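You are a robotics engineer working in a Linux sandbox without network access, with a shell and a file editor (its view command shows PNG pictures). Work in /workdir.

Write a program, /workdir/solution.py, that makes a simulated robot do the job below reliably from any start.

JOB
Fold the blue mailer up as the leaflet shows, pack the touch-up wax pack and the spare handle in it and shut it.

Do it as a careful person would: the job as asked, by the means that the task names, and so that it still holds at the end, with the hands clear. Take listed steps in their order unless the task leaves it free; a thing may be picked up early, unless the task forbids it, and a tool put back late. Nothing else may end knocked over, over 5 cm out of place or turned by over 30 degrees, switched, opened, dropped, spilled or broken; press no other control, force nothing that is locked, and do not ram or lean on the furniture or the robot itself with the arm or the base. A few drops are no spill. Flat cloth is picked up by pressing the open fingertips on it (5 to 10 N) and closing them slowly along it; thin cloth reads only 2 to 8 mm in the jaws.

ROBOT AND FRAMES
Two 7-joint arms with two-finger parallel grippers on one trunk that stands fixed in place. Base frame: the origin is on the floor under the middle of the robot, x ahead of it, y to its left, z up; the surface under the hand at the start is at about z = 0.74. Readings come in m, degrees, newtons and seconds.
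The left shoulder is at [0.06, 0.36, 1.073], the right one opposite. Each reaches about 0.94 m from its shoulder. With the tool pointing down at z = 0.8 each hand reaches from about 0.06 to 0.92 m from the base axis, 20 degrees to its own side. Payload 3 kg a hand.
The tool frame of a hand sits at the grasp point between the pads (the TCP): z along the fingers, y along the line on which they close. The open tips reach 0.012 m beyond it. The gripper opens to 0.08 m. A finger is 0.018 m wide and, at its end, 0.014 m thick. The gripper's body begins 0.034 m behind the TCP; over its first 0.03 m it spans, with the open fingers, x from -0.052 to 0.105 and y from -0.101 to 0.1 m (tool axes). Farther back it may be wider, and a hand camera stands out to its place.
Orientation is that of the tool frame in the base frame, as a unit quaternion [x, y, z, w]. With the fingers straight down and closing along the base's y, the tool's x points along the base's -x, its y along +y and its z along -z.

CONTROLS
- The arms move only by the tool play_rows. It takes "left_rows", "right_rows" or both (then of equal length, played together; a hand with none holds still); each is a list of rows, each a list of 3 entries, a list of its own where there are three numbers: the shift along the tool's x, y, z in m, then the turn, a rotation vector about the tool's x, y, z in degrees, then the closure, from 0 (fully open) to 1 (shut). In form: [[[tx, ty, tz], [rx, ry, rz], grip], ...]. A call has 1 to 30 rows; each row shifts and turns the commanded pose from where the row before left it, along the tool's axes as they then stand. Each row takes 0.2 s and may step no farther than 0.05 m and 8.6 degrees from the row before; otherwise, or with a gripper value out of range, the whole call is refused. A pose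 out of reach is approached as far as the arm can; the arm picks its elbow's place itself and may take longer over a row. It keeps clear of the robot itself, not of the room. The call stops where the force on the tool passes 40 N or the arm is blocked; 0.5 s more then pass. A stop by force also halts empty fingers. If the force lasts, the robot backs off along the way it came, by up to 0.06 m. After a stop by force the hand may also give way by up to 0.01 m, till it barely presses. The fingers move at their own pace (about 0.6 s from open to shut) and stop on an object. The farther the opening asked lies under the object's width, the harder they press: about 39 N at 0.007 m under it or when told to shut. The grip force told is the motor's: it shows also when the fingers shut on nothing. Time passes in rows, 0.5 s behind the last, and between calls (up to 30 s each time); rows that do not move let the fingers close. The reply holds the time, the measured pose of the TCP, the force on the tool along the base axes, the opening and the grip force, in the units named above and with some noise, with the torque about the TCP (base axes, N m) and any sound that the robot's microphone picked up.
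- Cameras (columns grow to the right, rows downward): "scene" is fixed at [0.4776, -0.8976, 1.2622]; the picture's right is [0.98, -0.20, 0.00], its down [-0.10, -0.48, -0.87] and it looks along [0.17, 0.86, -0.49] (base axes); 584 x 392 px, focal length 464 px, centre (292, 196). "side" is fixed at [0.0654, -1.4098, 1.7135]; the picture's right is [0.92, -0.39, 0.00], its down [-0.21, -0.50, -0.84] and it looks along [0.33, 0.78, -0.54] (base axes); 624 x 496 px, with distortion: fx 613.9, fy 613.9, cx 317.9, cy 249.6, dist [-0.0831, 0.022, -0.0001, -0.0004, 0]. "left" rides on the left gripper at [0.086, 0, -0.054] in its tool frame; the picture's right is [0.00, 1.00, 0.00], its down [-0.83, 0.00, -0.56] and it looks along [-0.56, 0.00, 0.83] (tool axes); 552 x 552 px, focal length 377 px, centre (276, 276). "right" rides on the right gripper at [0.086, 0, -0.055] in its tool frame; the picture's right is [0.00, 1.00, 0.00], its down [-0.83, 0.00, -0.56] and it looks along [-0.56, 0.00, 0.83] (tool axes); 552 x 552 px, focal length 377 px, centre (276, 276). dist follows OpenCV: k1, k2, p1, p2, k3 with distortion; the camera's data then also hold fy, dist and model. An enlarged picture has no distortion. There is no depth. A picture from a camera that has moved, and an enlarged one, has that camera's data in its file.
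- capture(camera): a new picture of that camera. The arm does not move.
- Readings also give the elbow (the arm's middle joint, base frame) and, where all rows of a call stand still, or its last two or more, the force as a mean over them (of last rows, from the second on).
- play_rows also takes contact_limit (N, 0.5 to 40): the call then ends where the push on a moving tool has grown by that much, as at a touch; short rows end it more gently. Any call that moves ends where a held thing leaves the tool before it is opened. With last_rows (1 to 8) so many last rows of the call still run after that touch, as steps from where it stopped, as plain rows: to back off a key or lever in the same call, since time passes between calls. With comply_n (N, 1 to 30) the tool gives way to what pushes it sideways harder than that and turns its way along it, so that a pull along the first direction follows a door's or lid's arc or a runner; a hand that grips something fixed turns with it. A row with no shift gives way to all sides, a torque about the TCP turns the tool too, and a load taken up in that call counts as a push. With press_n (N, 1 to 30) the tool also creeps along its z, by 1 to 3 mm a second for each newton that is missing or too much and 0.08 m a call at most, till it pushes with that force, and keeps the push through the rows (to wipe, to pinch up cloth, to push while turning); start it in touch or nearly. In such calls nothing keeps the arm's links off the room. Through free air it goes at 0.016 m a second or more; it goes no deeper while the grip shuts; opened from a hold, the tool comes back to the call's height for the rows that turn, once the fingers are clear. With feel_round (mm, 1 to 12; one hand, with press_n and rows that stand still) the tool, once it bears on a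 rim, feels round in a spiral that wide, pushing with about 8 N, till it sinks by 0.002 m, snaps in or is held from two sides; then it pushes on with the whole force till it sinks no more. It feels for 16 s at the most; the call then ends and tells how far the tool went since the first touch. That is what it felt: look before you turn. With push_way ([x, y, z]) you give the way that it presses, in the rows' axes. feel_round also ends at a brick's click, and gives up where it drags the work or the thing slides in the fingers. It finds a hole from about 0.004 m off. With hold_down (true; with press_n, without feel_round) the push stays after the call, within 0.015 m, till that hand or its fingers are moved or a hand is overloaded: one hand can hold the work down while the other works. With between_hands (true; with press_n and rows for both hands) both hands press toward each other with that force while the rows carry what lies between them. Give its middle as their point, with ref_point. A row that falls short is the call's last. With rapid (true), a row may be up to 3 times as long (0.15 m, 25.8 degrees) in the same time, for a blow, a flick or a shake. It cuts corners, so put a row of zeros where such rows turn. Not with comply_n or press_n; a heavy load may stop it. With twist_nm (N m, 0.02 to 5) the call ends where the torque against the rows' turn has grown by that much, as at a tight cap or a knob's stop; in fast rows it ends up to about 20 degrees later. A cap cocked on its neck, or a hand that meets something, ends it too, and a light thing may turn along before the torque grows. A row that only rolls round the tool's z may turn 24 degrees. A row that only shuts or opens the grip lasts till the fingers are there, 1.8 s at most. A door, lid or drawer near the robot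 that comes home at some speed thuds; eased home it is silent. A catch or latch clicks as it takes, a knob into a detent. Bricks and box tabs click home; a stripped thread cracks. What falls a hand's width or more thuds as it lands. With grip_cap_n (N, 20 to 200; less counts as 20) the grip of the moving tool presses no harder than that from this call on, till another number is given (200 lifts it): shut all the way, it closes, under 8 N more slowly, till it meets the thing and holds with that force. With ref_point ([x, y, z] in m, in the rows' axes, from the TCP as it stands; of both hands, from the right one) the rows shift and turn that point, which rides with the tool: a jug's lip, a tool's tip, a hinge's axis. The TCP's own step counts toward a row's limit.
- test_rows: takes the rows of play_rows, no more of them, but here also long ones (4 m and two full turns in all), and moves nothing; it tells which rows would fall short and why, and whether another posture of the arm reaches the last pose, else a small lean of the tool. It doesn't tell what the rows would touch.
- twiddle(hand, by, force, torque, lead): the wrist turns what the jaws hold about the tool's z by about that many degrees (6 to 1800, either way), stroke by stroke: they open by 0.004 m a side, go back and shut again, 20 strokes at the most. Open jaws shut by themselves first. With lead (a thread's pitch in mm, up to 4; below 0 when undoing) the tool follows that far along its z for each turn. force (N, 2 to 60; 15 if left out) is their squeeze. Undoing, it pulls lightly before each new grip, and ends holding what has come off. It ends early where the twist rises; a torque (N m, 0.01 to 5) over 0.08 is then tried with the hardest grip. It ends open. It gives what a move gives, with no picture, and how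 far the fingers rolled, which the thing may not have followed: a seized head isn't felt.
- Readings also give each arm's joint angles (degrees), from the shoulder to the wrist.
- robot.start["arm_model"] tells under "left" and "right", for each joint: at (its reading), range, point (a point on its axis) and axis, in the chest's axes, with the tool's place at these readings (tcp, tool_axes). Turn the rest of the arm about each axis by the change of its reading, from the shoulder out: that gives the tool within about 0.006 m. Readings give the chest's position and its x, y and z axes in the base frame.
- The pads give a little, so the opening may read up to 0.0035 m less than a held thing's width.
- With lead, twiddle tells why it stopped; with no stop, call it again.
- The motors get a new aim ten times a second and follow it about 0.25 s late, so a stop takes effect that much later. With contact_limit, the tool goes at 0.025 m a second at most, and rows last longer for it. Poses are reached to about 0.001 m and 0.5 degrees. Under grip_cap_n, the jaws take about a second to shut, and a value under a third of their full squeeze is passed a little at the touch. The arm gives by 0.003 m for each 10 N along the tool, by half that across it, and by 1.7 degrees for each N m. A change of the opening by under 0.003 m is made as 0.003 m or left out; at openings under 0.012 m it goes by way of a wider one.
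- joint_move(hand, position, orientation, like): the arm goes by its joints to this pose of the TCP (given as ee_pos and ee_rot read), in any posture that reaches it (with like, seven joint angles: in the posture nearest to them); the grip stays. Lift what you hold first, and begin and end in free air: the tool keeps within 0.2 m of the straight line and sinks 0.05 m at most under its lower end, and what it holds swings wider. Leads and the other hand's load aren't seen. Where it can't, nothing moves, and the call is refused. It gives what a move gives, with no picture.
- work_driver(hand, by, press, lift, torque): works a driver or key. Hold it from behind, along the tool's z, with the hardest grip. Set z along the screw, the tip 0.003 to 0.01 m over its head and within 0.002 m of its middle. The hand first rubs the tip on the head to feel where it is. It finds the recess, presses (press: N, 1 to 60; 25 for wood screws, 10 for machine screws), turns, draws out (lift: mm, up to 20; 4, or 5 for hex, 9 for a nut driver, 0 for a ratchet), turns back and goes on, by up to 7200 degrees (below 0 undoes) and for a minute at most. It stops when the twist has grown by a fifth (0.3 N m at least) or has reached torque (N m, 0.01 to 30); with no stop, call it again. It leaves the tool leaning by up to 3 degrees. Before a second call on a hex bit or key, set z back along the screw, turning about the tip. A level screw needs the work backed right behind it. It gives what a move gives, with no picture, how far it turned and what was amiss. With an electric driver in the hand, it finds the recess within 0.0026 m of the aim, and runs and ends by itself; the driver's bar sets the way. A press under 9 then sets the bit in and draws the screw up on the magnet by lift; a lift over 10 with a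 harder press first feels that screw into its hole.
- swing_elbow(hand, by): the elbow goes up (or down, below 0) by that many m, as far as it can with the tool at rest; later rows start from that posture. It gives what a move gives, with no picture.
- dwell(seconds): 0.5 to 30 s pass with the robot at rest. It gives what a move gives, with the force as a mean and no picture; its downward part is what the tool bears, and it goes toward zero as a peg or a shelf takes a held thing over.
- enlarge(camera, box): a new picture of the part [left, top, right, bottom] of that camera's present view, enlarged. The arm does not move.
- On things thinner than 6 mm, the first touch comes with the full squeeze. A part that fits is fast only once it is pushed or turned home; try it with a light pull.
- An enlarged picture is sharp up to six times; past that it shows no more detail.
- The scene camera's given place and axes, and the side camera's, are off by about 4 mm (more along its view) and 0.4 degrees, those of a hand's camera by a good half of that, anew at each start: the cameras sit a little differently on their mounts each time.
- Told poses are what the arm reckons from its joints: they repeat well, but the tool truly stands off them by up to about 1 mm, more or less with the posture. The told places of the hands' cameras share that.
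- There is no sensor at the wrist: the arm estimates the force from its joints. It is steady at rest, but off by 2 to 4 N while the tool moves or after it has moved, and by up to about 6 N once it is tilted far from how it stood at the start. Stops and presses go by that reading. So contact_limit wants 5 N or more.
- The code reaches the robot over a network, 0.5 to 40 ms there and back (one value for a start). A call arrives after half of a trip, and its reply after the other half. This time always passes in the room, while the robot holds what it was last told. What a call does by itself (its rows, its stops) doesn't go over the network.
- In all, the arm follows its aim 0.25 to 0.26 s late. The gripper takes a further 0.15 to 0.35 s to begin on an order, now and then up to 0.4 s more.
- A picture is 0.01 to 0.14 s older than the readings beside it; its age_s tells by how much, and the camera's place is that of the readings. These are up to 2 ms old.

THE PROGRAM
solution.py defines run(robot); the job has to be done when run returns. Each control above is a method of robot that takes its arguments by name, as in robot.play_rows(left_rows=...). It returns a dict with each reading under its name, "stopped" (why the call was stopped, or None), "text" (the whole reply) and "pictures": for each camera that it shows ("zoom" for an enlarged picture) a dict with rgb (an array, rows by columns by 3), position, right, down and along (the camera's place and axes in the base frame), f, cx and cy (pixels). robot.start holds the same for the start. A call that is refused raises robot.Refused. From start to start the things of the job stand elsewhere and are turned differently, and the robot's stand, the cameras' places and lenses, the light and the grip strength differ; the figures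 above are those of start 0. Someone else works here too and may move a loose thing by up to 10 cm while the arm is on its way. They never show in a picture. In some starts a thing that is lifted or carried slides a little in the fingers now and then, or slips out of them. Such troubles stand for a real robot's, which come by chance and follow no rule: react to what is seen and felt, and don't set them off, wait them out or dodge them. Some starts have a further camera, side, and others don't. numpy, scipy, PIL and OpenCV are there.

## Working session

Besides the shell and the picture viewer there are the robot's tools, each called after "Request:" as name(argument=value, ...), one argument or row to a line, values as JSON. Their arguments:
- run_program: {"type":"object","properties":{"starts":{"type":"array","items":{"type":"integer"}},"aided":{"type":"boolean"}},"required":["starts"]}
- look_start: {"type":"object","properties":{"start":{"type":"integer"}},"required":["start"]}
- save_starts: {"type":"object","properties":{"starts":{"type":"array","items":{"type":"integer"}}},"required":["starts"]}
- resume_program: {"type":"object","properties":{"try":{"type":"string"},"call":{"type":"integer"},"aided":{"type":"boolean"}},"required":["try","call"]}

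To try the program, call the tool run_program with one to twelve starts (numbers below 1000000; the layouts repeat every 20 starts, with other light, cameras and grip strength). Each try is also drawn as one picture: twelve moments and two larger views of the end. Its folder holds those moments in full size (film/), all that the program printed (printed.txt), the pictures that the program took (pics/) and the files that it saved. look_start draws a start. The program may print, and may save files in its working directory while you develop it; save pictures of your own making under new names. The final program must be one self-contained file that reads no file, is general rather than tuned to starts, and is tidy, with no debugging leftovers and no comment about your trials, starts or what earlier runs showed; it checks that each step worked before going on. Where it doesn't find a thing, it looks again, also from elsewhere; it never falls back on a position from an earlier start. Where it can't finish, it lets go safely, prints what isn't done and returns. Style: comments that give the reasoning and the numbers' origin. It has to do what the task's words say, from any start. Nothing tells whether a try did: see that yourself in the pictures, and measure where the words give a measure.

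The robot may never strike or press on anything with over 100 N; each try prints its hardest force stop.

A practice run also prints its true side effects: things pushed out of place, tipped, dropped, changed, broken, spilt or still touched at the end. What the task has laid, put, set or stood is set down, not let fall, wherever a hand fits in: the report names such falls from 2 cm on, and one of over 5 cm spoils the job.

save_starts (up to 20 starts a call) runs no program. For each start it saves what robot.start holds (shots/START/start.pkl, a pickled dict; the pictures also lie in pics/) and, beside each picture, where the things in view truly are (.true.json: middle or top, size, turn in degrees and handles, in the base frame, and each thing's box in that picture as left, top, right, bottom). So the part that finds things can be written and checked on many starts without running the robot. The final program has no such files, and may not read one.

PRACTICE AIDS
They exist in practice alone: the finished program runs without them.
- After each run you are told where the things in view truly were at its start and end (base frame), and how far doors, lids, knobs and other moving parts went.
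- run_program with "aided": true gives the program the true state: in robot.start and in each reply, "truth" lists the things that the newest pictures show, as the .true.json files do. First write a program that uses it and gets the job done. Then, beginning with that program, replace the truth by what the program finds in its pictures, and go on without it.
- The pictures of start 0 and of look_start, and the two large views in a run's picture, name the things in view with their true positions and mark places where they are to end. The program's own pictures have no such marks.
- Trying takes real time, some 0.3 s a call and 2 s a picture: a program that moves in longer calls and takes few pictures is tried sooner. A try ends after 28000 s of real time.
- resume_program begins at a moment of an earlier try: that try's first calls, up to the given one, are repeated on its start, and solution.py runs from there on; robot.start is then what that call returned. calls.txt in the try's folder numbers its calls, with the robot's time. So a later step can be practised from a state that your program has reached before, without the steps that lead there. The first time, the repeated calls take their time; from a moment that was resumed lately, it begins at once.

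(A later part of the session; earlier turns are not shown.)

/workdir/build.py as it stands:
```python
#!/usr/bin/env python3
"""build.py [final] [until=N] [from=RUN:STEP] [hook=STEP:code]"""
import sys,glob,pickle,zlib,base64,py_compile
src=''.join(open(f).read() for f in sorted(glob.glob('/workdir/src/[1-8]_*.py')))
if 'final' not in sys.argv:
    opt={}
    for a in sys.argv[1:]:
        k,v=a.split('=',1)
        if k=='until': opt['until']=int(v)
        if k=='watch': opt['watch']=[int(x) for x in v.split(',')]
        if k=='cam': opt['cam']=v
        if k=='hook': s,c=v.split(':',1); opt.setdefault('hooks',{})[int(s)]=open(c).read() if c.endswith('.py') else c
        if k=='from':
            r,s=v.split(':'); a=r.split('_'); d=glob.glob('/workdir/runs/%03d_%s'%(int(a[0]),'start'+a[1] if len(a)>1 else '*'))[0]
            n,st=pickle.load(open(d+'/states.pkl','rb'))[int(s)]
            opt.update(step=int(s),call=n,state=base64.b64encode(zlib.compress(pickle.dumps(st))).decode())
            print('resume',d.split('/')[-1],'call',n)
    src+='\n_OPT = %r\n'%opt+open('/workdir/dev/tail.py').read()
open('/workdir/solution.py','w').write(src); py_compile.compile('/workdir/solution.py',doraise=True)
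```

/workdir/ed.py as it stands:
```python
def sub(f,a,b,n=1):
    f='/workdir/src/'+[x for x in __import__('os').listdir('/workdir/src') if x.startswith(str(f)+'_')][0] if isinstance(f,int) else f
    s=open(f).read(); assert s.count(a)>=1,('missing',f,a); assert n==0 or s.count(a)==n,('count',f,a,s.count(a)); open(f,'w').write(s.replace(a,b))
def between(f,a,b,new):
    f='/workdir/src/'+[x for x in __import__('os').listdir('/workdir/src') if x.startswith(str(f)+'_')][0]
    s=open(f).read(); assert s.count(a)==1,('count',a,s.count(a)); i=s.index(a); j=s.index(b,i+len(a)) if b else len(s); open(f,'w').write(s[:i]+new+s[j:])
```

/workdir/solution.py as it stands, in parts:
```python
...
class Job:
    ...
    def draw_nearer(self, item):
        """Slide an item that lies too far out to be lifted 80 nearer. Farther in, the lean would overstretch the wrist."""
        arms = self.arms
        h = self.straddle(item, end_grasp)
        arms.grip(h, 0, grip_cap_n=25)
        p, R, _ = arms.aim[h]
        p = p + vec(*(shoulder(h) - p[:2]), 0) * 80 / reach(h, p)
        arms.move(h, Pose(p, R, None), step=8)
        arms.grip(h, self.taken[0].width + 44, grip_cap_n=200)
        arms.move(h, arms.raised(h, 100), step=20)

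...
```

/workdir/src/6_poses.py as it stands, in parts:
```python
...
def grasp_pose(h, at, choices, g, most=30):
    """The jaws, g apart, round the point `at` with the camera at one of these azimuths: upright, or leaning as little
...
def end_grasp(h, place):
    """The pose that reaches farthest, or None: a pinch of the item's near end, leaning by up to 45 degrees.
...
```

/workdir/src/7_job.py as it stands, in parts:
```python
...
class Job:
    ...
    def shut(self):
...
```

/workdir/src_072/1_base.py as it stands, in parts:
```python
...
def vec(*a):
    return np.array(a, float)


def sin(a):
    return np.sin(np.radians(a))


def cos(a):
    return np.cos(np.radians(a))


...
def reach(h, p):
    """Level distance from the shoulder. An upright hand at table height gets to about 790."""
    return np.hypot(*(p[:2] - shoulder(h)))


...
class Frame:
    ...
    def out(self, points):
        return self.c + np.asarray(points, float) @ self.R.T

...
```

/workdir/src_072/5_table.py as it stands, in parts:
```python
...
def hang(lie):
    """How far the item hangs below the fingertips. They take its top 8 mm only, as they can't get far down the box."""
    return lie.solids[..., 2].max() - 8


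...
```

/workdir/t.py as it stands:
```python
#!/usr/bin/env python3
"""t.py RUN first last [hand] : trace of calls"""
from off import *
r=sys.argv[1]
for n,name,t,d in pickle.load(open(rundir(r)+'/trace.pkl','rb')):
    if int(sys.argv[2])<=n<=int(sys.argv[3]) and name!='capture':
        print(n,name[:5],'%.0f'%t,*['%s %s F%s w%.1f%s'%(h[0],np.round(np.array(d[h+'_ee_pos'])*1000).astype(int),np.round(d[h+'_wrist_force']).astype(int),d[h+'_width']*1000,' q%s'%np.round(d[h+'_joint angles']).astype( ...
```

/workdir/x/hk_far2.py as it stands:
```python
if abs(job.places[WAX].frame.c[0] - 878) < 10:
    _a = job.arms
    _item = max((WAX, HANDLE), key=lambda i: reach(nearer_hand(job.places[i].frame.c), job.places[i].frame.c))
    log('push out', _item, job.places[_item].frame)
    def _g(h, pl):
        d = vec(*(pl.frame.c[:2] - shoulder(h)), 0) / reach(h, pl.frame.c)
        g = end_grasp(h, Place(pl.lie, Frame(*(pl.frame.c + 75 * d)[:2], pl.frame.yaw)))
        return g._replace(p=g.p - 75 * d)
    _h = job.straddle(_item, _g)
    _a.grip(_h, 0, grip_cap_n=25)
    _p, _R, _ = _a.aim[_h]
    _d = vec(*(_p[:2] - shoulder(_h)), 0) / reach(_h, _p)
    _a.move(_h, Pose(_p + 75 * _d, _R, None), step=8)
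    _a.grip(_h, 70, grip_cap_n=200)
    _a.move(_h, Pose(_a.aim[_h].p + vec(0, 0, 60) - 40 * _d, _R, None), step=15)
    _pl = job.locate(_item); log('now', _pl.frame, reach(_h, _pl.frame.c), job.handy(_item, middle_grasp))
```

Request:
run_program(
  starts=[35,54],
  aided=true,
)

```text
start 35: the program ran to its end; ended at 296 s after 208 calls; force stops 0; side effects: none; picture: runs/075_start35/film.png
truly, at the start (base frame, m): blue mailer middle [0.694, -0.038, 0.741], turned 135.0 degrees; touch-up wax pack middle [0.878, -0.341, 0.749], turned 117.0 degrees; blue mailer inside top [0.691, -0.04, 0.743], turned 135.0 degrees; spare handle middle [0.771, 0.381, 0.749], turned 7.0 degrees; blue mailer left lid wing middle [0.65, -0.23, 0.741], turned to 0.0 degrees (shut 90.0, open 0.0); blue mailer left back ear middle [0.716, -0.177, 0.741], turned to 0.0 degrees (shut 90.0, open 0.0); blue mailer lid middle [0.576, -0.157, 0.741], turned to -0.0 degrees (shut 90.0, open 0.0); blue mailer tuck flap middle [0.52, -0.213, 0.741], turned to -0.0 degrees (shut 90.0, open 0.0); blue mailer back wall middle [0.634, -0.098, 0.741], turned to -0.0 degrees (shut 90.0, open 0.0); blue mailer left outer wall middle [0.782, -0.125, 0.741], turned to -0.0 degrees (shut 90.0, open 0.0); blue mailer left wall top middle [0.806, -0.149, 0.741], turned to 0.0 degrees (shut 90.0, open 0.0); blue mailer left inner wall middle [0.83, -0.172, 0.741], turned to 0.0 degrees (shut 90.0, open 0.0); blue mailer right front ear middle [0.672, 0.102, 0.741], turned to -0.0 degrees (shut 90.0, open 0.0); blue mailer right lid wing middle [0.502, -0.083, 0.741], turned to 0.0 degrees (shut 90.0, open 0.0); blue mailer right inner wall middle [0.558, 0.097, 0.741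], turned to 0.0 degrees (shut 90.0, open 0.0); blue mailer right wall top middle [0.582, 0.074, 0.741], turned to 0.0 degrees (shut 90.0, open 0.0)
truly, at the end (base frame, m): blue mailer middle [0.694, -0.038, 0.741], turned 135.0 degrees; touch-up wax pack middle [0.959, -0.307, 0.749], turned 78.0 degrees; blue mailer inside top [0.691, -0.04, 0.743], turned 135.0 degrees; spare handle middle [0.771, 0.381, 0.749], turned 7.0 degrees; blue mailer right inner wall middle [0.558, 0.097, 0.741], turned to 0.0 degrees (shut 90.0, open 0.0); blue mailer right wall top middle [0.582, 0.074, 0.741], turned to 0.0 degrees (shut 90.0, open 0.0); blue mailer left lid wing middle [0.65, -0.23, 0.741], turned to 0.0 degrees (shut 90.0, open 0.0); blue mailer right front ear middle [0.672, 0.102, 0.741], turned to -0.0 degrees (shut 90.0, open 0.0); blue mailer right outer wall middle [0.606, 0.05, 0.741], turned to -0.0 degrees (shut 90.0, open 0.0); blue mailer tuck flap middle [0.52, -0.213, 0.741], turned to -0.0 degrees (shut 90.0, open 0.0); blue mailer lid middle [0.576, -0.157, 0.741], turned to -0.0 degrees (shut 90.0, open 0.0); blue mailer left back ear middle [0.716, -0.177, 0.741], turned to 0.0 degrees (shut 90.0, open 0.0); blue mailer right back ear middle [0.555, -0.017, 0.741], turned to 0.0 degrees (shut 90.0, open 0.0); blue mailer front wall middle [0.753, 0.022, 0.741], turned to 0.0 degrees (shut 90.0, open 0.0); blue mailer back wall middle [0.634, -0.098, 0.741], turned to -0.0 degrees (shut 90.0, open 0.0); blue mailer right lid wing middle [0.502, -0.083, 0.741], turned to 0.0 degrees (shut 90.0, open 0.0)
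truly, parts that move: blue mailer left lid wing turns from 90 (shut) to 0 (open) degrees: 0 at the start, 0 to 0 on the way, 0 at the end; blue mailer left back ear turns from 90 (shut) to 0 (open) degrees: 0 at the start, 0 to 0 on the way, 0 at the end; blue mailer lid turns from 90 (shut) to 0 (open) degrees: -0 at the start, -0 to -0 on the way, -0 at the end; blue mailer tuck flap turns from 90 (shut) to 0 (open) degrees: -0 at the start, -0 to -0 on the way, -0 at the end; blue mailer back wall turns from 90 (shut) to 0 (open) degrees: -0 at the start, -0 to -0 on the way, -0 at the end; blue mailer left outer wall turns from 90 (shut) to 0 (open) degrees: -0 at the start, -0 to -0 on the way, -0 at the end; blue mailer left wall top turns from 90 (shut) to 0 (open) degrees: 0 at the start, 0 to 0 on the way, 0 at the end; blue mailer left inner wall turns from 90 (shut) to 0 (open) degrees: 0 at the start, 0 to 0 on the way, 0 at the end
setting the wax pack aside: the wax pack is out of reach
setting the wax pack aside: the wax pack is out of reach
setting the wax pack aside: the wax pack is out of reach
setting the wax pack aside: the wax pack is out of reach
setting the wax pack aside: the wax pack is out of reach
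Not done: setting the wax pack aside, setting the handle aside, foldin

start 54: the program ran to its end; ended at 74 s after 55 calls; force stops 0; side effects: none; picture: runs/075_start54/film.png
truly, at the start (base frame, m): blue mailer middle [0.644, -0.04, 0.741], turned -142.0 degrees; touch-up wax pack middle [0.649, -0.34, 0.749], turned 10.0 degrees; blue mailer inside top [0.647, -0.043, 0.743], turned -142.0 degrees; spare handle middle [0.91, 0.211, 0.749], turned 156.0 degrees; blue mailer left front ear middle [0.683, 0.096, 0.741], turned to -0.0 degrees (shut 90.0, open 0.0); blue mailer right lid wing middle [0.664, -0.236, 0.741], turned to 0.0 degrees (shut 90.0, open 0.0); blue mailer front wall middle [0.593, 0.027, 0.741], turned to 0.0 degrees (shut 90.0, open 0.0); blue mailer right back ear middle [0.605, -0.175, 0.741], turned to 0.0 degrees (shut 90.0, open 0.0); blue mailer left outer wall middle [0.742, 0.036, 0.741], turned to -0.0 degrees (shut 90.0, open 0.0); blue mailer left wall top middle [0.769, 0.057, 0.741], turned to 0.0 degrees (shut 90.0, open 0.0); blue mailer left inner wall middle [0.795, 0.077, 0.741], turned to 0.0 degrees (shut 90.0, open 0.0); blue mailer right inner wall middle [0.493, -0.157, 0.741], turned to 0.0 degrees (shut 90.0, open 0.0); blue mailer right wall top middle [0.519, -0.136, 0.741], turned to 0.0 degrees (shut 90.0, open 0.0); blue mailer right outer wall middle [0.546, -0.116, 0.741], turned to -0.0 degrees (shut 90.0, open 0.0); blue mailer lid middle [0.746, -0.172, 0.741], turned to -0.0 degrees (shut 90.0, open 0.0); blue mailer tuck flap middle [0.795, -0.235, 0.741], turned to -0.0 degrees (shut 90.0, open 0.0)
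truly, at the end (base frame, m): blue mailer middle [0.644, -0.04, 0.741], turned -142.0 degrees; touch-up wax pack middle [0.671, -0.411, 0.749], turned 0.0 degrees; blue mailer inside top [0.647, -0.043, 0.743], turned -142.0 degrees; spare handle middle [0.784, 0.41, 0.749], turned 177.0 degrees; blue mailer right lid wing middle [0.664, -0.236, 0.741], turned to 0.0 degrees (shut 90.0, open 0.0); blue mailer tuck flap middle [0.795, -0.235, 0.741], turned to -0.0 degrees (shut 90.0, open 0.0); blue mailer right back ear middle [0.605, -0.175, 0.741], turned to 0.0 degrees (shut 90.0, open 0.0); blue mailer lid middle [0.746, -0.172, 0.741], turned to -0.0 degrees (shut 90.0, open 0.0); blue mailer back wall middle [0.696, -0.107, 0.741], turned to -0.0 degrees (shut 90.0, open 0.0); blue mailer right inner wall middle [0.493, -0.157, 0.741], turned to 0.0 degrees (shut 90.0, open 0.0); blue mailer right wall top middle [0.519, -0.136, 0.741], turned to 0.0 degrees (shut 90.0, open 0.0); blue mailer right outer wall middle [0.546, -0.116, 0.741], turned to -0.0 degrees (shut 90.0, open 0.0); blue mailer left front ear middle [0.683, 0.096, 0.741], turned to -0.0 degrees (shut 90.0, open 0.0); blue mailer left lid wing middle [0.829, -0.109, 0.741], turned to 0.0 degrees (shut 90.0, open 0.0); blue mailer left inner wall middle [0.795, 0.077, 0.741], turned to 0.0 degrees (shut 90.0, open 0.0); blue mailer left wall top middle [0.769, 0.057, 0.741], turned to 0.0 degrees (shut 90.0, open 0.0)
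truly, parts that move: blue mailer left front ear turns from 90 (shut) to 0 (open) degrees: -0 at the start, -0 to -0 on the way, -0 at the end; blue mailer right lid wing turns from 90 (shut) to 0 (open) degrees: 0 at the start, 0 to 0 on the way, 0 at the end; blue mailer front wall turns from 90 (shut) to 0 (open) degrees: 0 at the start, 0 to 0 on the way, 0 at the end; blue mailer right back ear turns from 90 (shut) to 0 (open) degrees: 0 at the start, 0 to 0 on the way, 0 at the end; blue mailer left outer wall turns from 90 (shut) to 0 (open) degrees: -0 at the start, -0 to -0 on the way, -0 at the end; blue mailer left wall top turns from 90 (shut) to 0 (open) degrees: 0 at the start, 0 to 0 on the way, 0 at the end; blue mailer left inner wall turns from 90 (shut) to 0 (open) degrees: 0 at the start, 0 to 0 on the way, 0 at the end; blue mailer right inner wall turns from 90 (shut) to 0 (open) degrees: 0 at the start, 0 to 0 on the way, 0 at the end
```

```bash
cd /workdir; for s in 35 54; do echo "--- $s"; ./L 75_$s 90 | cut -c1-200 | grep -v "pack 1 (\|handle 3 (" | tail -n +5 | head -24; done; echo; ./L 69_54 40 | cut -c1-160 | grep -v "pack 1 (\|handle 3 (" | tail -n +5 | head -12; ./t.py 75_35 56 72 right q
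```

```text
--- 35
  edge 488.89845869151213 {'left': array([ 1.3,  2. ,  3.7, -1.6, -1.5,  1.7]), 'right': array([ 0.5,  2.7, -3.2, -0.2,  1.5,  0.9])} (693.5 -37.2 135.2) err[0.6 0.0 -0.1]
== 1 setting the wax pack aside  #24 t=28 peak=3
push out wax pack (878.2 -340.6 117.7)
  v6 wax pack 0 (876.8 -338.8 117.1) 0.99 ([0.878, -0.341, 0.749], 117.0)
  v7,8,9,10 wax pack 0 (943.3 -356.2 81.1) 0.98 ([0.943, -0.356, 0.749], 81.0)
now (943.3 -356.2 81.1) 883.3466577955385 False
  v11 wax pack 0 (942.1 -355.2 81.2) 1.00 ([0.943, -0.356, 0.749], 81.0)
  #71 right hand out of reach, approached as far as the arm can: row 1 [0.572, 0.34, 1.119] [11.6, -0.4, -9.5, 109.8, 0.4, 82.6, 2.2] [0.85, -0.386, 0.84] [14.8, 53.0, -20.7, 85.3, -41.2, 17.3, -86.7]
  v12,13,14,15 wax pack 0 (912.4 -323.5 87.2) 0.97 ([0.911, -0.324, 0.749], 88.0)
  v16 wax pack 0 (911.3 -322.4 87.1) 1.00 ([0.911, -0.324, 0.749], 88.0)
  v17,18,19,20 wax pack 0 (933.6 -313.5 84.5) 0.98 ([0.933, -0.314, 0.749], 85.0)
PRINT setting the wax pack aside: the wax pack is out of reach
  v21,22,23,24 wax pack 0 (933.6 -313.6 84.5) 0.98 ([0.933, -0.314, 0.749], 85.0)
  v25 wax pack 0 (931.9 -312.7 84.6) 1.00 ([0.933, -0.314, 0.749], 85.0)
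  v26,27,28,29 wax pack 0 (960.2 -306.3 77.3) 0.98 ([0.959, -0.307, 0.749], 78.0)
PRINT setting the wax pack aside: the wax pack is out of reach
  v30,31,32,33 wax pack 0 (960.1 -306.5 77.4) 0.97 ([0.959, -0.307, 0.749], 78.0)
PRINT setting the wax pack aside: the wax pack is out of reach
  v34,35,36,37 wax pack 0 (959.8 -306.4 77.4) 0.98 ([0.959, -0.307, 0.749], 78.0)
PRINT setting the wax pack aside: the wax pack is out of reach
  v38,39,40,41 wax pack 0 (960.0 -306.4 78.2) 0.98 ([0.959, -0.307, 0.749], 78.0)
PRINT setting the wax pack aside: the wax pack is out of reach
PRINT Not done: setting the wax pack aside, setting the handle aside, folding the front wall, starting the
END #208 t=296 peak=5 cpu=9
--- 54
  edge 489.1806914383414 {'left': array([-0.9, -0.5,  6. ,  3.8,  2.5, -2.3]), 'right': array([ 1.8, -0.7, -3.3,  1.4,  2.4, -2.8])} (644.0 -40.0 -142.3) err[0.2 0.2 0.1]
== 1 setting the wax pack aside  #27 t=30 peak=2
  v6 wax pack 0 (649.2 -339.6 10.0) 1.00 ([0.649, -0.34, 0.749], 10.0)
== 2 setting the handle aside  #41 t=52 peak=3
  v7 handle 2 (910.9 210.0 156.2) 0.95 ([0.91, 0.211, 0.749], 156.0)
== 3 folding the front wall  #55 t=74 peak=2
END #55 t=74 peak=0 cpu=4

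  edge 489.13657166203967 {'left': array([-1.1, -1. ,  5.9,  4.6,  2.2, -2.3]), 'right': array([ 1.8, -0.7, -3.1,  1.2,  2. , -3.2])} (644.0 -40.0 -142.3) err[0
== 1 setting the wax pack aside  #25 t=29 peak=2
  v6 wax pack 0 (648.8 -339.5 10.0) 0.99 ([0.649, -0.34, 0.749], 10.0)
== 2 setting the handle aside  #39 t=51 peak=2
  v7 handle 2 (1008.1 212.7 157.1) 0.96 ([1.008, 0.213, 0.749], 157.0)
PRINT setting the handle aside: the handle is out of reach
  v8,9,10,11 handle 2 (1007.3 212.8 156.7) 0.88 ([1.008, 0.213, 0.749], 157.0)
PRINT setting the handle aside: the handle is out of reach
  v12,13,14,15 handle 2 (1007.4 213.4 156.7) 0.88 ([1.008, 0.213, 0.749], 157.0)
PRINT setting the handle aside: the handle is out of reach
  v16,17,18,19 handle 2 (1007.1 212.8 156.8) 0.88 ([1.008, 0.213, 0.749], 157.0)
PRINT setting the handle aside: the handle is out of reach
56 play_ 82 r [ 893 -357  813] F[1 1 1] w79.9 q[ 21  67 -29  70 -31  20 -88]
57 play_ 82 r [ 892 -355  811] F[2 1 1] w79.9 q[ 21  66 -29  70 -31  20 -88]
58 dwell 83 r [ 892 -355  811] F[2 1 1] w79.9 q[ 21  66 -29  70 -31  20 -88]
60 play_ 84 r [ 894 -359  816] F[-1  0  0] w79.9 q[ 16  65 -22  69 -28  22 -95]
61 play_ 85 r [ 894 -359  817] F[-1  0  0] w79.9 q[ 16  64 -22  69 -28  23 -95]
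62 play_ 86 r [ 917 -378  782] F[2 2 2] w79.9 q[ 11  75 -19  54 -26  26 -99]
63 play_ 88 r [ 930 -387  766] F[2 2 3] w79.9 q[   7   83  -17   40  -24   31 -102]
64 play_ 91 r [ 929 -388  764] F[ 2 -1  0] w0.0 q[   8   83  -18   40  -24   30 -102]
65 play_ 93 r [ 849 -386  764] F[ 0  1 -1] w0.0 q[ 19  64 -27  81 -32  12 -87]
66 play_ 95 r [ 849 -386  764] F[ 0  2 -1] w79.9 q[ 19  64 -27  81 -32  12 -87]
67 play_ 96 r [ 849 -385  840] F[2 2 1] w79.9 q[ 20  54 -27  87 -31  15 -93]
68 play_ 100 r [ 850 -385  840] F[1 1 1] w79.9 q[ 20  54 -27  86 -31  15 -93]
69 play_ 100 r [ 850 -385  840] F[2 1 1] w79.9 q[ 20  54 -27  86 -31  15 -93]
70 joint 101 r [ 850 -385  840] F[2 1 1] w79.9 q[ 20  54 -27  86 -31  15 -93]
71 swing 102 r [ 850 -386  840] F[2 1 1] w79.9 q[ 15  53 -21  85 -41  17 -87]
72 play_ 109 r [ 573 -340 1121] F[2 1 0] w79.9 q[ 16   0 -14 109   0  83   2]
```

```bash
cd /workdir; python3 - <<'EOF'
from ed import *
between(6,'def end_grasp(h, place):','','''def end_grasp(h, place):
    """The pose that reaches farthest, or None: a pinch of the item's near end, leaning by up to 45 degrees. If need be
    the hand stands askew, and then farther from the end, so that both pads meet the item and turn it as they shut."""
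    lie, frame = place
    corners = lie.solids.reshape(-1, 3)
    x, y, _ = corners[corners[:, 0] > corners[:, 0].max() - 1].mean(0)
    for askew in (0, 15, 30, 45):
        ends = frame.out([(s * (x - 7 - lie.width * sin(askew) / cos(askew)), y, hang(lie)) for s in (1, -1)])
        pose = grasp_pose(h, min(ends, key=lambda p: reach(h, p)),
                          frame.yaw + vec(askew, -askew, 180 + askew, 180 - askew), lie.width + 44, 45)
        if pose:
            return pose
    return None


''')
EOF
./build.py from=69_54:2 until=3
```

```text
resume 069_start54 call 39
```

Request:
resume_program(
  try="069_start54",
  call=39,
  aided=true,
)

```text
start 54: the program ran to its end; ended at 196 s after 97 calls; force stops 0; side effects: none; picture: runs/076_start54/film.png
truly, at the start (base frame, m): blue mailer middle [0.644, -0.04, 0.741], turned -142.0 degrees; touch-up wax pack middle [0.649, -0.34, 0.749], turned 10.0 degrees; blue mailer inside top [0.647, -0.043, 0.743], turned -142.0 degrees; spare handle middle [0.91, 0.211, 0.749], turned 156.0 degrees; blue mailer left front ear middle [0.683, 0.096, 0.741], turned to -0.0 degrees (shut 90.0, open 0.0); blue mailer right lid wing middle [0.664, -0.236, 0.741], turned to 0.0 degrees (shut 90.0, open 0.0); blue mailer front wall middle [0.593, 0.027, 0.741], turned to 0.0 degrees (shut 90.0, open 0.0); blue mailer right back ear middle [0.605, -0.175, 0.741], turned to 0.0 degrees (shut 90.0, open 0.0); blue mailer left outer wall middle [0.742, 0.036, 0.741], turned to -0.0 degrees (shut 90.0, open 0.0); blue mailer left wall top middle [0.769, 0.057, 0.741], turned to 0.0 degrees (shut 90.0, open 0.0); blue mailer left inner wall middle [0.795, 0.077, 0.741], turned to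 0.0 degrees (shut 90.0, open 0.0); blue mailer right inner wall middle [0.493, -0.157, 0.741], turned to 0.0 degrees (shut 90.0, open 0.0); blue mailer right wall top middle [0.519, -0.136, 0.741], turned to 0.0 degrees (shut 90.0, open 0.0); blue mailer right outer wall middle [0.546, -0.116, 0.741], turned to -0.0 degrees (shut 90.0, open 0.0); blue mailer lid middle [0.746, -0.172, 0.741], turned to -0.0 degrees (shut 90.0, open 0.0); blue mailer tuck flap middle [0.795, -0.235, 0.741], turned to -0.0 degrees (shut 90.0, open 0.0)
truly, at the end (base frame, m): blue mailer middle [0.644, -0.04, 0.741], turned -142.0 degrees; touch-up wax pack middle [0.672, -0.411, 0.749], turned 0.0 degrees; blue mailer inside top [0.647, -0.043, 0.743], turned -142.0 degrees; spare handle middle [0.785, 0.409, 0.749], turned 179.0 degrees; blue mailer left front ear middle [0.683, 0.096, 0.741], turned to -0.0 degrees (shut 90.0, open 0.0); blue mailer right lid wing middle [0.664, -0.236, 0.741], turned to 0.0 degrees (shut 90.0, open 0.0); blue mailer left inner wall middle [0.795, 0.077, 0.741], turned to 0.0 degrees (shut 90.0, open 0.0); blue mailer right back ear middle [0.605, -0.175, 0.741], turned to 0.0 degrees (shut 90.0, open 0.0); blue mailer left wall top middle [0.769, 0.057, 0.741], turned to 0.0 degrees (shut 90.0, open 0.0); blue mailer lid middle [0.746, -0.172, 0.741], turned to -0.0 degrees (shut 90.0, open 0.0); blue mailer right inner wall middle [0.493, -0.157, 0.741], turned to 0.0 degrees (shut 90.0, open 0.0); blue mailer tuck flap middle [0.795, -0.235, 0.741], turned to -0.0 degrees (shut 90.0, open 0.0); blue mailer right wall top middle [0.519, -0.136, 0.741], turned to 0.0 degrees (shut 90.0, open 0.0); blue mailer left outer wall middle [0.742,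 0.036, 0.741], turned to -0.0 degrees (shut 90.0, open 0.0); blue mailer right outer wall middle [0.546, -0.116, 0.741], turned to -0.0 degrees (shut 90.0, open 0.0); blue mailer back wall middle [0.696, -0.107, 0.741], turned to -0.0 degrees (shut 90.0, open 0.0)
truly, parts that move: blue mailer left front ear turns from 90 (shut) to 0 (open) degrees: -0 at the start, -0 to -0 on the way, -0 at the end; blue mailer right lid wing turns from 90 (shut) to 0 (open) degrees: 0 at the start, 0 to 0 on the way, 0 at the end; blue mailer front wall turns from 90 (shut) to 0 (open) degrees: 0 at the start, 0 to 0 on the way, 0 at the end; blue mailer right back ear turns from 90 (shut) to 0 (open) degrees: 0 at the start, 0 to 0 on the way, 0 at the end; blue mailer left outer wall turns from 90 (shut) to 0 (open) degrees: -0 at the start, -0 to -0 on the way, -0 at the end; blue mailer left wall top turns from 90 (shut) to 0 (open) degrees: 0 at the start, 0 to 0 on the way, 0 at the end; blue mailer left inner wall turns from 90 (shut) to 0 (open) degrees: 0 at the start, 0 to 0 on the way, 0 at the end; blue mailer right inner wall turns from 90 (shut) to 0 (open) degrees: 0 at the start, 0 to 0 on the way, 0 at the end
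setting the handle aside: the handle is out of reach
```

```bash
cd /workdir; ./L 76_54 40 | cut -c1-200 | grep -v "pack 1 (\|handle 3 ("; ./build.py until=3 hook=1:x/hk_far2.py
```

```text
/workdir/runs/076_start54
== 2 setting the handle aside  #39 t=51 peak=2
  v0 handle 2 (1007.4 213.7 156.2) 0.95 ([1.008, 0.214, 0.749], 156.0)
PRINT setting the handle aside: the handle is out of reach
  v1,2,3,4 handle 2 (1006.7 213.7 155.8) 0.89 ([1.008, 0.214, 0.749], 156.0)
  v5 handle 2 (1008.8 215.2 155.6) 0.89 ([1.008, 0.214, 0.749], 156.0)
  #71 left hand out of reach, approached as far as the arm can: row 5 (row 5: the arm is stretched; short by 0.005 m and 0.0 degrees) [0.94, 0.226, 0.766] [6.5, 92.4, 6.8, 26.8, -9.4, 20.0, -189.4] [0
  v6,7,8,9 handle 2 (928.9 232.1 161.1) 0.84 ([0.929, 0.232, 0.749], 161.0)
  v10 handle 2 (929.9 231.7 161.9) 0.91 ([0.929, 0.232, 0.749], 161.0)
  v11,12,13,14 handle 2 (850.0 243.9 161.7) 0.84 ([0.851, 0.244, 0.749], 162.0)
  v15 handle 2 (851.4 243.2 162.0) 0.93 ([0.851, 0.244, 0.749], 162.0)
== 3 folding the front wall  #136 t=196 peak=3
END #136 t=196 peak=0 cpu=4
```

Request:
run_program(
  starts=[35],
  aided=true,
)

```text
start 35: the program ran to its end; ended at 164 s after 116 calls; force stops 0; side effects: none; picture: runs/077_start35/film.png
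truly, at the start (base frame, m): blue mailer middle [0.694, -0.038, 0.741], turned 135.0 degrees; touch-up wax pack middle [0.878, -0.341, 0.749], turned 117.0 degrees; blue mailer inside top [0.691, -0.04, 0.743], turned 135.0 degrees; spare handle middle [0.771, 0.381, 0.749], turned 7.0 degrees; blue mailer left lid wing middle [0.65, -0.23, 0.741], turned to 0.0 degrees (shut 90.0, open 0.0); blue mailer left back ear middle [0.716, -0.177, 0.741], turned to 0.0 degrees (shut 90.0, open 0.0); blue mailer lid middle [0.576, -0.157, 0.741], turned to -0.0 degrees (shut 90.0, open 0.0); blue mailer tuck flap middle [0.52, -0.213, 0.741], turned to -0.0 degrees (shut 90.0, open 0.0); blue mailer back wall middle [0.634, -0.098, 0.741], turned to -0.0 degrees (shut 90.0, open 0.0); blue mailer left outer wall middle [0.782, -0.125, 0.741], turned to -0.0 degrees (shut 90.0, open 0.0); blue mailer left wall top middle [0.806, -0.149, 0.741], turned to 0.0 degrees (shut 90.0, open 0.0); blue mailer left inner wall middle [0.83, -0.172, 0.741], turned to 0.0 degrees (shut 90.0, open 0.0); blue mailer right front ear middle [0.672, 0.102, 0.741], turned to -0.0 degrees (shut 90.0, open 0.0); blue mailer right lid wing middle [0.502, -0.083, 0.741], turned to 0.0 degrees (shut 90.0, open 0.0); blue mailer right inner wall middle [0.558, 0.097, 0.741], turned to 0.0 degrees (shut 90.0, open 0.0); blue mailer right wall top middle [0.582, 0.074, 0.741], turned to 0.0 degrees (shut 90.0, open 0.0)
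truly, at the end (base frame, m): blue mailer middle [0.694, -0.038, 0.741], turned 135.0 degrees; touch-up wax pack middle [0.787, -0.411, 0.749], turned 180.0 degrees; blue mailer inside top [0.691, -0.04, 0.743], turned 135.0 degrees; spare handle middle [0.77, 0.411, 0.749], turned 0.0 degrees; blue mailer left lid wing middle [0.65, -0.23, 0.741], turned to 0.0 degrees (shut 90.0, open 0.0); blue mailer left back ear middle [0.716, -0.177, 0.741], turned to 0.0 degrees (shut 90.0, open 0.0); blue mailer left inner wall middle [0.83, -0.172, 0.741], turned to 0.0 degrees (shut 90.0, open 0.0); blue mailer left wall top middle [0.806, -0.149, 0.741], turned to 0.0 degrees (shut 90.0, open 0.0); blue mailer left outer wall middle [0.782, -0.125, 0.741], turned to -0.0 degrees (shut 90.0, open 0.0); blue mailer right front ear middle [0.672, 0.102, 0.741], turned to -0.0 degrees (shut 90.0, open 0.0); blue mailer tuck flap middle [0.52, -0.213, 0.741], turned to -0.0 degrees (shut 90.0, open 0.0); blue mailer lid middle [0.576, -0.157, 0.741], turned to -0.0 degrees (shut 90.0, open 0.0); blue mailer back wall middle [0.634, -0.098, 0.741], turned to -0.0 degrees (shut 90.0, open 0.0); blue mailer left front ear middle [0.833, -0.059, 0.741], turned to -0.0 degrees (shut 90.0, open 0.0); blue mailer right inner wall middle [0.558, 0.097, 0.741], turned to 0.0 degrees (shut 90.0, open 0.0); blue mailer right wall top middle [0.582, 0.074, 0.741], turned to 0.0 degrees (shut 90.0, open 0.0)
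truly, parts that move: blue mailer left lid wing turns from 90 (shut) to 0 (open) degrees: 0 at the start, 0 to 0 on the way, 0 at the end; blue mailer left back ear turns from 90 (shut) to 0 (open) degrees: 0 at the start, 0 to 0 on the way, 0 at the end; blue mailer lid turns from 90 (shut) to 0 (open) degrees: -0 at the start, -0 to -0 on the way, -0 at the end; blue mailer tuck flap turns from 90 (shut) to 0 (open) degrees: -0 at the start, -0 to -0 on the way, -0 at the end; blue mailer back wall turns from 90 (shut) to 0 (open) degrees: -0 at the start, -0 to -0 on the way, -0 at the end; blue mailer left outer wall turns from 90 (shut) to 0 (open) degrees: -0 at the start, -0 to -0 on the way, -0 at the end; blue mailer left wall top turns from 90 (shut) to 0 (open) degrees: 0 at the start, 0 to 0 on the way, 0 at the end; blue mailer left inner wall turns from 90 (shut) to 0 (open) degrees: 0 at the start, 0 to 0 on the way, 0 at the end
```

```bash
cd /workdir; ./build.py final; python3 x/lint.py; cp -r src src_077; ls shots | sort -n | tr '\n' ' '; echo; ls runs | sed 's/.*_start//' | sort -n | uniq | tr '\n' ' '; echo; grep -n -i "truth\|pickle\|open(\|debug\|try [0-9]\|start [0-9]" solution.py; wc solution.py
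```

```text
long 1270 123 """Slide an item that lies too far out to be lifte
1838 lines
0 1 2 3 4 5 6 7 8 9 10 11 12 13 14 15 16 17 18 19 100 101 102 103 104 105 106 107 108 109 110 111 112 113 114 115 116 117 118 119 
0 1 2 3 4 8 14 15 17 19 20 21 22 23 24 25 26 27 28 29 30 31 32 33 34 35 36 37 38 39 40 41 42 43 44 45 46 47 48 49 50 51 52 53 54 55 56 57 58 59 
 1837 12155 92066 solution.py
```

```bash
cd /workdir; cat src/3_model.py src/4_vision.py
```

```text
# ----------------------------------------------------------------------------------------------------------- the mailer
# The mailer's frame lies under the middle of its base, y toward the lid and x along the front wall. The outlines are
# those of the flat blank, measured in top views. The card is 3 thick and creases about its mid-plane.

Panel = namedtuple('Panel', 'parent crease axis outline')


def mirrored(half):
    return half + [(-x, y) for x, y in half[::-1]]


def arc(x, y, radius, first, last):
    return [(x + radius * cos(a), y + radius * sin(a)) for a in steps(first, last, 23)]


def die_cut():
    """The panels by name, parents first; those that come in pairs are named (name, sign of x)."""
    panels = {
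        'base': Panel(None, None, None, mirrored([(93.2, -54), (93.2, 54)])),
        'front': Panel('base', (0, -54), (-1, 0), mirrored(arc(0, -114.5, 10.5, 90, 0) + [(90, -114.5), (90, -54)])),
        'back': Panel('base', (0, 54), (1, 0), mirrored([(90, 54), (90, 115)])),
        'lid': Panel('back', (0, 115), (1, 0), mirrored([(82, 115), (82, 219.5)])),
        'tuck': Panel('lid', (0, 219.5), (1, 0), mirrored([(77.3, 219.5)] + arc(55.3, 251.8, 22, 0, 90))),
    }
    wing_curve = [(82 + e, 117.5 + 0.016 * e * e) for e in (0, 13, 26, 39, 51.6)]
    for s in (1, -1):
        for name, parent, outline in (
                ('front ear', 'front', [(90, -112), (115, -111), (139.4, -97), (139.4, -61), (135, -57), (90, -57)]),
                ('back ear', 'back', [(90, 57), (135, 57), (139.4, 61), (139.4, 97), (115, 111), (90, 112)]),
                ('wing', 'lid', wing_curve + [(133.6, 194), (82, 212)]),
                ('outer', 'base', [(93.2, -55.3), (154.4, -55.3), (154.4, 55.3), (93.2, 55.3)]),
                ('top', ('outer', s), [(154.4, -50.5), (161.1, -50.5), (161.1, 50.5), (154.4, 50.5)]),
                ('inner', ('top', s), [(161.1, -50.5), (219.3, -48), (219.3, 48), (161.1, 50.5)])):
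            panels[name, s] = Panel(parent, (s * outline[0][0], 0), (0, -s), [(s * x, y) for x, y in outline[::s]])
    return panels


PANELS = die_cut()
NAMES = list(PANELS)


def folded(angles):
    """For each panel the (R, t) that takes a point of the flat blank's mid-plane to its place in the mailer's frame.
    The base's own angle is how far it is tipped up about its back crease."""
    tip = rx(-angles.get('base', 0))
    places = {'base': (tip, vec(0, 54, 1.5) - tip @ vec(0, 54, 0))}
    for name in NAMES[1:]:
        parent, crease, axis, _ = PANELS[name]
        R, t = places[parent]
        turn = (rx if axis[0] else ry)(sum(axis) * angles.get(name, 0))
        places[name] = R @ turn, t + R @ (vec(*crease, 0) - turn @ vec(*crease, 0))
    return places


class Blank:
    """Tables over the flat blank: which panel lies where, and points along every panel's outline."""

    def __init__(self):
        self.labels = np.full((1200, 1200), -1, np.int16)           # two cells to the mm, the origin in the middle
        rows = []
        for i, name in enumerate(NAMES):
            corners = np.array(PANELS[name].outline)
            cv2.fillPoly(self.labels, [np.round((corners * 2 + 600) * 16).astype(np.int32)], i, shift=4)
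            for a, b in zip(corners, np.roll(corners, -1, 0)):      # the outlines run anticlockwise
                length = np.hypot(*(b - a))
                n = int(round(length / 5))
                rows += [(i, *(a + (b - a) * (k + 0.5) / n), 0, (b - a)[1] / length, (a - b)[0] / length, 0)
                         for k in range(n)]
        rows = np.array(rows)
        self.panel, self.point, self.outward = rows[:, 0].astype(int), rows[:, 1:4], rows[:, 4:]
        self.cut = self.label(self.point + self.outward) < 0        # a cut edge, not a crease
        self.area = (self.labels >= 0).sum() / 4

    def label(self, points):
        cells = np.clip(np.round(points[:, :2] * 2 + 600), 0, 1199).astype(int)
        return self.labels[cells[:, 1], cells[:, 0]]

    def covered(self, places, eye, points, in_front):
        """Which of the rays from eye through the points meet a panel (in_front: 3 mm or more before the point)."""
        hit = np.zeros(len(points), bool)
        limit = 1 - 3 / np.linalg.norm(points - eye, axis=1) if in_front else np.inf
        for i, name in enumerate(NAMES):
            R, t = places[name]
            start, rays = (eye - t) @ R, (points - eye) @ R
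            part = -start[2] / np.where(rays[:, 2] == 0, 1e-9, rays[:, 2])
            hit |= (part > 0) & (part < limit) & (self.label(start + part[:, None] * rays) == i)
        return hit


BLANK = Blank()


class Mailer:
    """Where the mailer is and how far each crease is folded."""

    def __init__(self, frame, angles):
        self.frame, self.angles = frame, dict(angles)

    def bent(self, angles):
        return Mailer(self.frame, {**self.angles, **angles})

    def points(self, which, flat):
        """Points given on the flat blank, with the numbers of their panels, in the base frame."""
        places = folded(self.angles)
        R, t = (np.array([places[name][k] for name in NAMES])[which] for k in (0, 1))
        return self.frame.out(np.einsum('nij,nj->ni', R, flat) + t)


# ------------------------------------------------------------------------------------------------------------- pictures

def block(x, y, z):
    return np.array([(a, b, c) for a in x for b in y for c in z], float)


def arm_blocks(reading, h):
    """Convex lumps (base frame) that cover an arm from the fingertips to the elbow, a few mm larger than it."""
    p, R = 1000 * vec(*reading[h + '_ee_pos']), Rotation.from_quat(reading[h + '_ee_rot']).as_matrix()
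    g = 500 * reading[h + '_width']
    finger = np.vstack([block((-12, 12), (g - 2, g + 17), (15,)), block((-12, 12), (g - 2, g + 29), (-18, -36))])
    lumps = [finger, finger * (1, -1, 1), block((-32, 32), (-106, 106), (-31, -108)),
             block((-56, -28), (-21, 21), (-40, -86)), block((-65, 65), (-92, 65), (-105, -290)),
             np.vstack([block((72, 112), (-17, 17), (-44, -86)), block((25,), (-9, 9), (-82, -102))])]
    ends = vec(0, 0, -240) @ R.T + p, 1000 * vec(*reading[h + '_elbow'])
    return [lump @ R.T + p for lump in lumps] + [np.vstack([block(*[(-75, 75)] * 3) + end for end in ends])]


class View:
    """A picture of a hand's camera. error is how far that sits off its told place: mm and mrad in its own axes."""

    def __init__(self, h, reading, error):
        picture = reading['pictures'][h]
        self.hand, self.f = h, picture['f']
        self.centre = vec(picture['cx'], picture['cy']) - 0.5       # in array indices
        self.told = 1000 * vec(*picture['position']), np.array([picture[k] for k in ('right', 'down', 'along')])
        self.set_error(error)
        self.rgb = cv2.GaussianBlur(picture['rgb'].astype(np.float32), (0, 0), 0.8)
        red, blue = self.rgb[..., 0], self.rgb[..., 2]
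        self.contrast = blue - red
        # Under any of the casts the card reads 0.2 or more, and wood, floor and robot 0.05 or less.
        ratio = self.contrast / (blue + red + 12)
        self.blue = (ratio > 0.125).astype(np.float32)
        # A cut edge between two blue faces is only 2 or 3 pixels wide, and blur leaves no more of it than a dip.
        self.dipless = self.blue * (ratio > 0.72 * cv2.morphologyEx(ratio, cv2.MORPH_CLOSE, np.ones((7, 7), np.uint8)))
        self.open = np.zeros(red.shape, np.uint8)                   # 1 where the robot doesn't hide the scene
        self.open[4:-4, 4:-4] = 1
        for lump in arm_blocks(reading, h)[:2] + arm_blocks(reading, OTHER[h]):
            lump = (lump - self.eye) @ self.axes.T
            if lump[:, 2].max() > 20:
                pixels = self.f * lump[:, :2] / np.maximum(lump[:, 2:], 20) + self.centre
                cv2.fillConvexPoly(self.open, cv2.convexHull(pixels.astype(np.int32)), 0)

    def set_error(self, error):
        eye, axes = self.told
        self.eye, self.axes = eye + error[:3] @ axes, Rotation.from_rotvec(error[3:] / 1000).as_matrix() @ axes

    def project(self, points):
        d = (points - self.eye) @ self.axes.T
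        return self.f * d[..., :2] / np.maximum(d[..., 2:], 1) + self.centre

    def ray(self, pixels):
        d = (pixels - self.centre) / self.f
        return d @ self.axes[:2] + self.axes[2]

    def shows(self, pixels):
        return sample(self.open, pixels, cv2.INTER_NEAREST) > 0


def sample(image, pixels, how=cv2.INTER_LINEAR):
    """The image's values at a list or a table of pixels; 0 outside it."""
    if pixels.size == 0:
        return np.zeros(pixels.shape[:-1] + image.shape[2:], image.dtype)
    table = pixels.reshape(len(pixels), -1, 2).astype(np.float32)
    return cv2.remap(image, table, None, how).reshape(pixels.shape[:-1] + image.shape[2:])


# --------------------------------------------------------------------------------------------------- fitting the mailer

Edges = namedtuple('Edges', 'panel flat pixel normal outline')


def visible_edges(mailer, view):
    """The outline points at which this view should show blue ending: against the background (outline is true),
    or against the brown cut edge of the card itself. normal is the picture's direction away from the blue."""
    places = folded(mailer.angles)
    eye = (view.eye - mailer.frame.c) @ mailer.frame.R
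    seen_from = np.array([(eye - places[name][1]) @ places[name][0] for name in NAMES])[BLANK.panel]
    face = np.sign(seen_from[:, 2:]) * vec(0, 0, 1.5)
    flat, along = BLANK.point + face, np.cross(vec(0, 0, 1), BLANK.outward)
    here, ahead, inside, behind = np.split(mailer.points(
        np.tile(BLANK.panel, 4), np.vstack([flat, flat + along, flat - 2 * BLANK.outward, flat - 2 * face])), 4)
    pixel = view.project(here)
    normal = (view.project(ahead) - pixel) @ np.array([[0, 1], [-1, 0]])
    normal /= np.linalg.norm(normal, axis=1, keepdims=True) + 1e-9
    normal *= np.sign(((pixel - view.project(inside)) * normal).sum(1, keepdims=True))
    brown = BLANK.cut & (((view.project(behind) - pixel) * normal).sum(1) > 2)
    hidden = BLANK.covered(places, eye, (inside - mailer.frame.c) @ mailer.frame.R, True)
    outline = ~BLANK.covered(places, eye, eye + view.ray(pixel + 4 * normal) @ mailer.frame.R, False)
    use = ~hidden & (outline | brown) & view.shows(pixel)
    return Edges(BLANK.panel[use], flat[use], pixel[use], normal[use], outline[use])


def edge_offsets(view, edges, span):
    """How many pixels along its normal each point lies from the nearest end of blue; nan if none is within span."""
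    ticks = np.arange(-span - 3, span + 4)
    pixels = edges.pixel[:, None] + ticks[:, None] * edges.normal[:, None]
    blue = np.where(edges.outline[:, None], sample(view.blue, pixels), sample(view.dipless, pixels)) > 0.5
    contrast = sample(view.contrast, pixels)
    ends = blue[:, 2:-3] & ~blue[:, 3:-2] & view.shows(pixels)[:, 5:]
    k = np.where(ends, abs(ticks[2:-3] + 0.5), np.inf).argmin(1)
    # To a fraction of a pixel: blur mixes the colours linearly, so the blue shares across the edge sum to its place.
    across = np.take_along_axis(contrast, k[:, None] + np.arange(6), 1)
    low = across[:, 3:].min(1, keepdims=True)
    share = np.clip((across[:, 1:5] - low) / np.maximum(across[:, :1] - low, 1), 0, 1)
    return np.where(ends.any(1), ticks[k] + 0.5 + np.minimum.accumulate(share, 1).sum(1), np.nan)


def matches(mailer, views, tolerance=2.0):
    """For all visible edge points: whether they are outline, how well (0 to 1) the pictures bear them out, and their
    weight. Points that crowd together in a picture, as on a panel seen edge-on, share one vote."""
    parts = []
    for view in views:
        edges = visible_edges(mailer, view)
        offsets = np.nan_to_num(edge_offsets(view, edges, int(2.5 * tolerance)), nan=99)
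        crowd = np.exp(-0.5 * (cdist(edges.pixel, edges.pixel) / 2.5) ** 2).sum(1)
        parts.append((edges.outline, np.exp(-0.5 * (offsets / tolerance) ** 2), 1 / crowd))
    return [np.concatenate(column) for column in zip(*parts)]


def agreement(mailer, views):
    """The share of the model's outline that the pictures show."""
    outline, match, weight = matches(mailer, views)
    return (match * weight)[outline].sum() / max(weight[outline].sum(), 25)


def refine(mailer, views, spread, errors=None, spans=(20, 12, 8, 5, 4, 3, 3)):
    """Robust Gauss-Newton on the edge points for the frame and for the creases in spread (name: how far it may be off).
    With errors (hand: camera error) the cameras are calibrated along; the mounts are good to some 2.3 mm and 4 mrad."""
    creases, hands = list(spread), list(errors or ())
    first = np.concatenate([mailer.frame.c[:2], [mailer.frame.yaw], [mailer.angles.get(n, 0) for n in creases]]
                           + [np.zeros(6) for _ in hands])
    sigma = np.concatenate([[40, 40, 15], [spread[n] for n in creases]] + [[2.3, 2.3, 4.5, 4, 4, 4] for _ in hands])
    x, cameras = first.copy(), 3 + len(creases)

    def apply(x):
        for view in views if hands else ():
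            view.set_error(x[cameras + 6 * hands.index(view.hand):][:6])
        return Mailer(Frame(*x[:3]), {**mailer.angles, **dict(zip(creases, x[3:]))})

    for span in spans:
        edges = [visible_edges(apply(x), view) for view in views]
        offsets = np.concatenate([edge_offsets(view, e, span) for view, e in zip(views, edges)])

        def moved(x):
            model = apply(x)
            return np.concatenate([((view.project(model.points(e.panel, e.flat)) - e.pixel) * e.normal).sum(1)
                                   for view, e in zip(views, edges)])

        J = np.array([moved(x + 0.1 * unit) / 0.1 for unit in np.eye(len(x))]).T
        # Neighbouring points err together, so each counts as if it were good to 2 pixels only.
        weight = np.nan_to_num(0.25 / (1 + (3 * offsets / span) ** 2) ** 2)
        x += np.linalg.solve(J.T @ (weight[:, None] * J) + np.diag(sigma ** -2.0),
                             J.T @ (weight * np.nan_to_num(offsets)) + (first - x) / sigma ** 2)
    for i, h in enumerate(hands):
        errors[h] = x[cameras + 6 * i:][:6]
    return apply(x)


def best_angle(mailer, views, name, angles, expected):
    """Try one crease at each of the angles: an edge point that is borne out counts for it, one that is not against it.
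    Where the pictures say little, as of a hidden panel, the expected angle wins."""
    def score(angle):
        _, match, weight = matches(mailer.bent({name: angle}), views, 2.5)
        return (match - 0.35) @ weight - abs(angle - expected) / 45

    return mailer.bent({name: max(angles, key=score)})


def best_place(mailer, views, shifts, turns):
    """Coarse search over shifts in x and y and over turns: blue must lie just inside the outline and not outside."""
    grid = np.array([(x, y, 0) for x in shifts for y in shifts])
    scores = np.zeros((len(turns), len(grid)))
    margin = max(4, 0.7 * (shifts[1] - shifts[0]))
    for view in views:
        image = cv2.GaussianBlur((2 * view.blue - 1) * view.open, (0, 0), 2)
        for i, turn in enumerate(turns):
            model = Mailer(Frame(*mailer.frame.c[:2], mailer.frame.yaw + turn), mailer.angles)
            edges = Edges(*(column[::2] for column in visible_edges(model, view)))
            edges = Edges(*(column[edges.outline] for column in edges))
            points = model.points(edges.panel, edges.flat)
            out = edges.normal @ view.axes[:2] * margin
            for sign in (1, -1):
                scores[i] += sign * sample(image, view.project(grid[:, None] + points - sign * out)).sum(1)
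    i, k = np.unravel_index(scores.argmax(), scores.shape)
    return Mailer(Frame(*(mailer.frame.c + grid[k])[:2], mailer.frame.yaw + turns[i]), mailer.angles)
```

```bash
cd /workdir; python3 - <<'EOF'
from ed import *
sub(7,'"""Slide an item that lies too far out to be lifted 80 nearer. Farther in, the lean would overstretch the wrist."""','"""Slide an item that is too far out to lift 80 nearer; farther in, the wrist could not keep up the lean."""')
EOF
./build.py final; python3 x/lint.py; md5sum solution.py; tail -12 solution.py
```

```text
1838 lines
3b3ed7e8390a71f28e49b0a404c9db23  solution.py


def run(robot):
    job = Job(robot)
    plan = list(job.plan())
    for done, step in enumerate(plan):
        try:
            job.attempt(*step)
        except (Trouble, robot.Refused):
            print('Not done: ' + ', '.join(what for what, *_ in plan[done:]))
            return
    print('The mailer is folded, packed and shut.')
```

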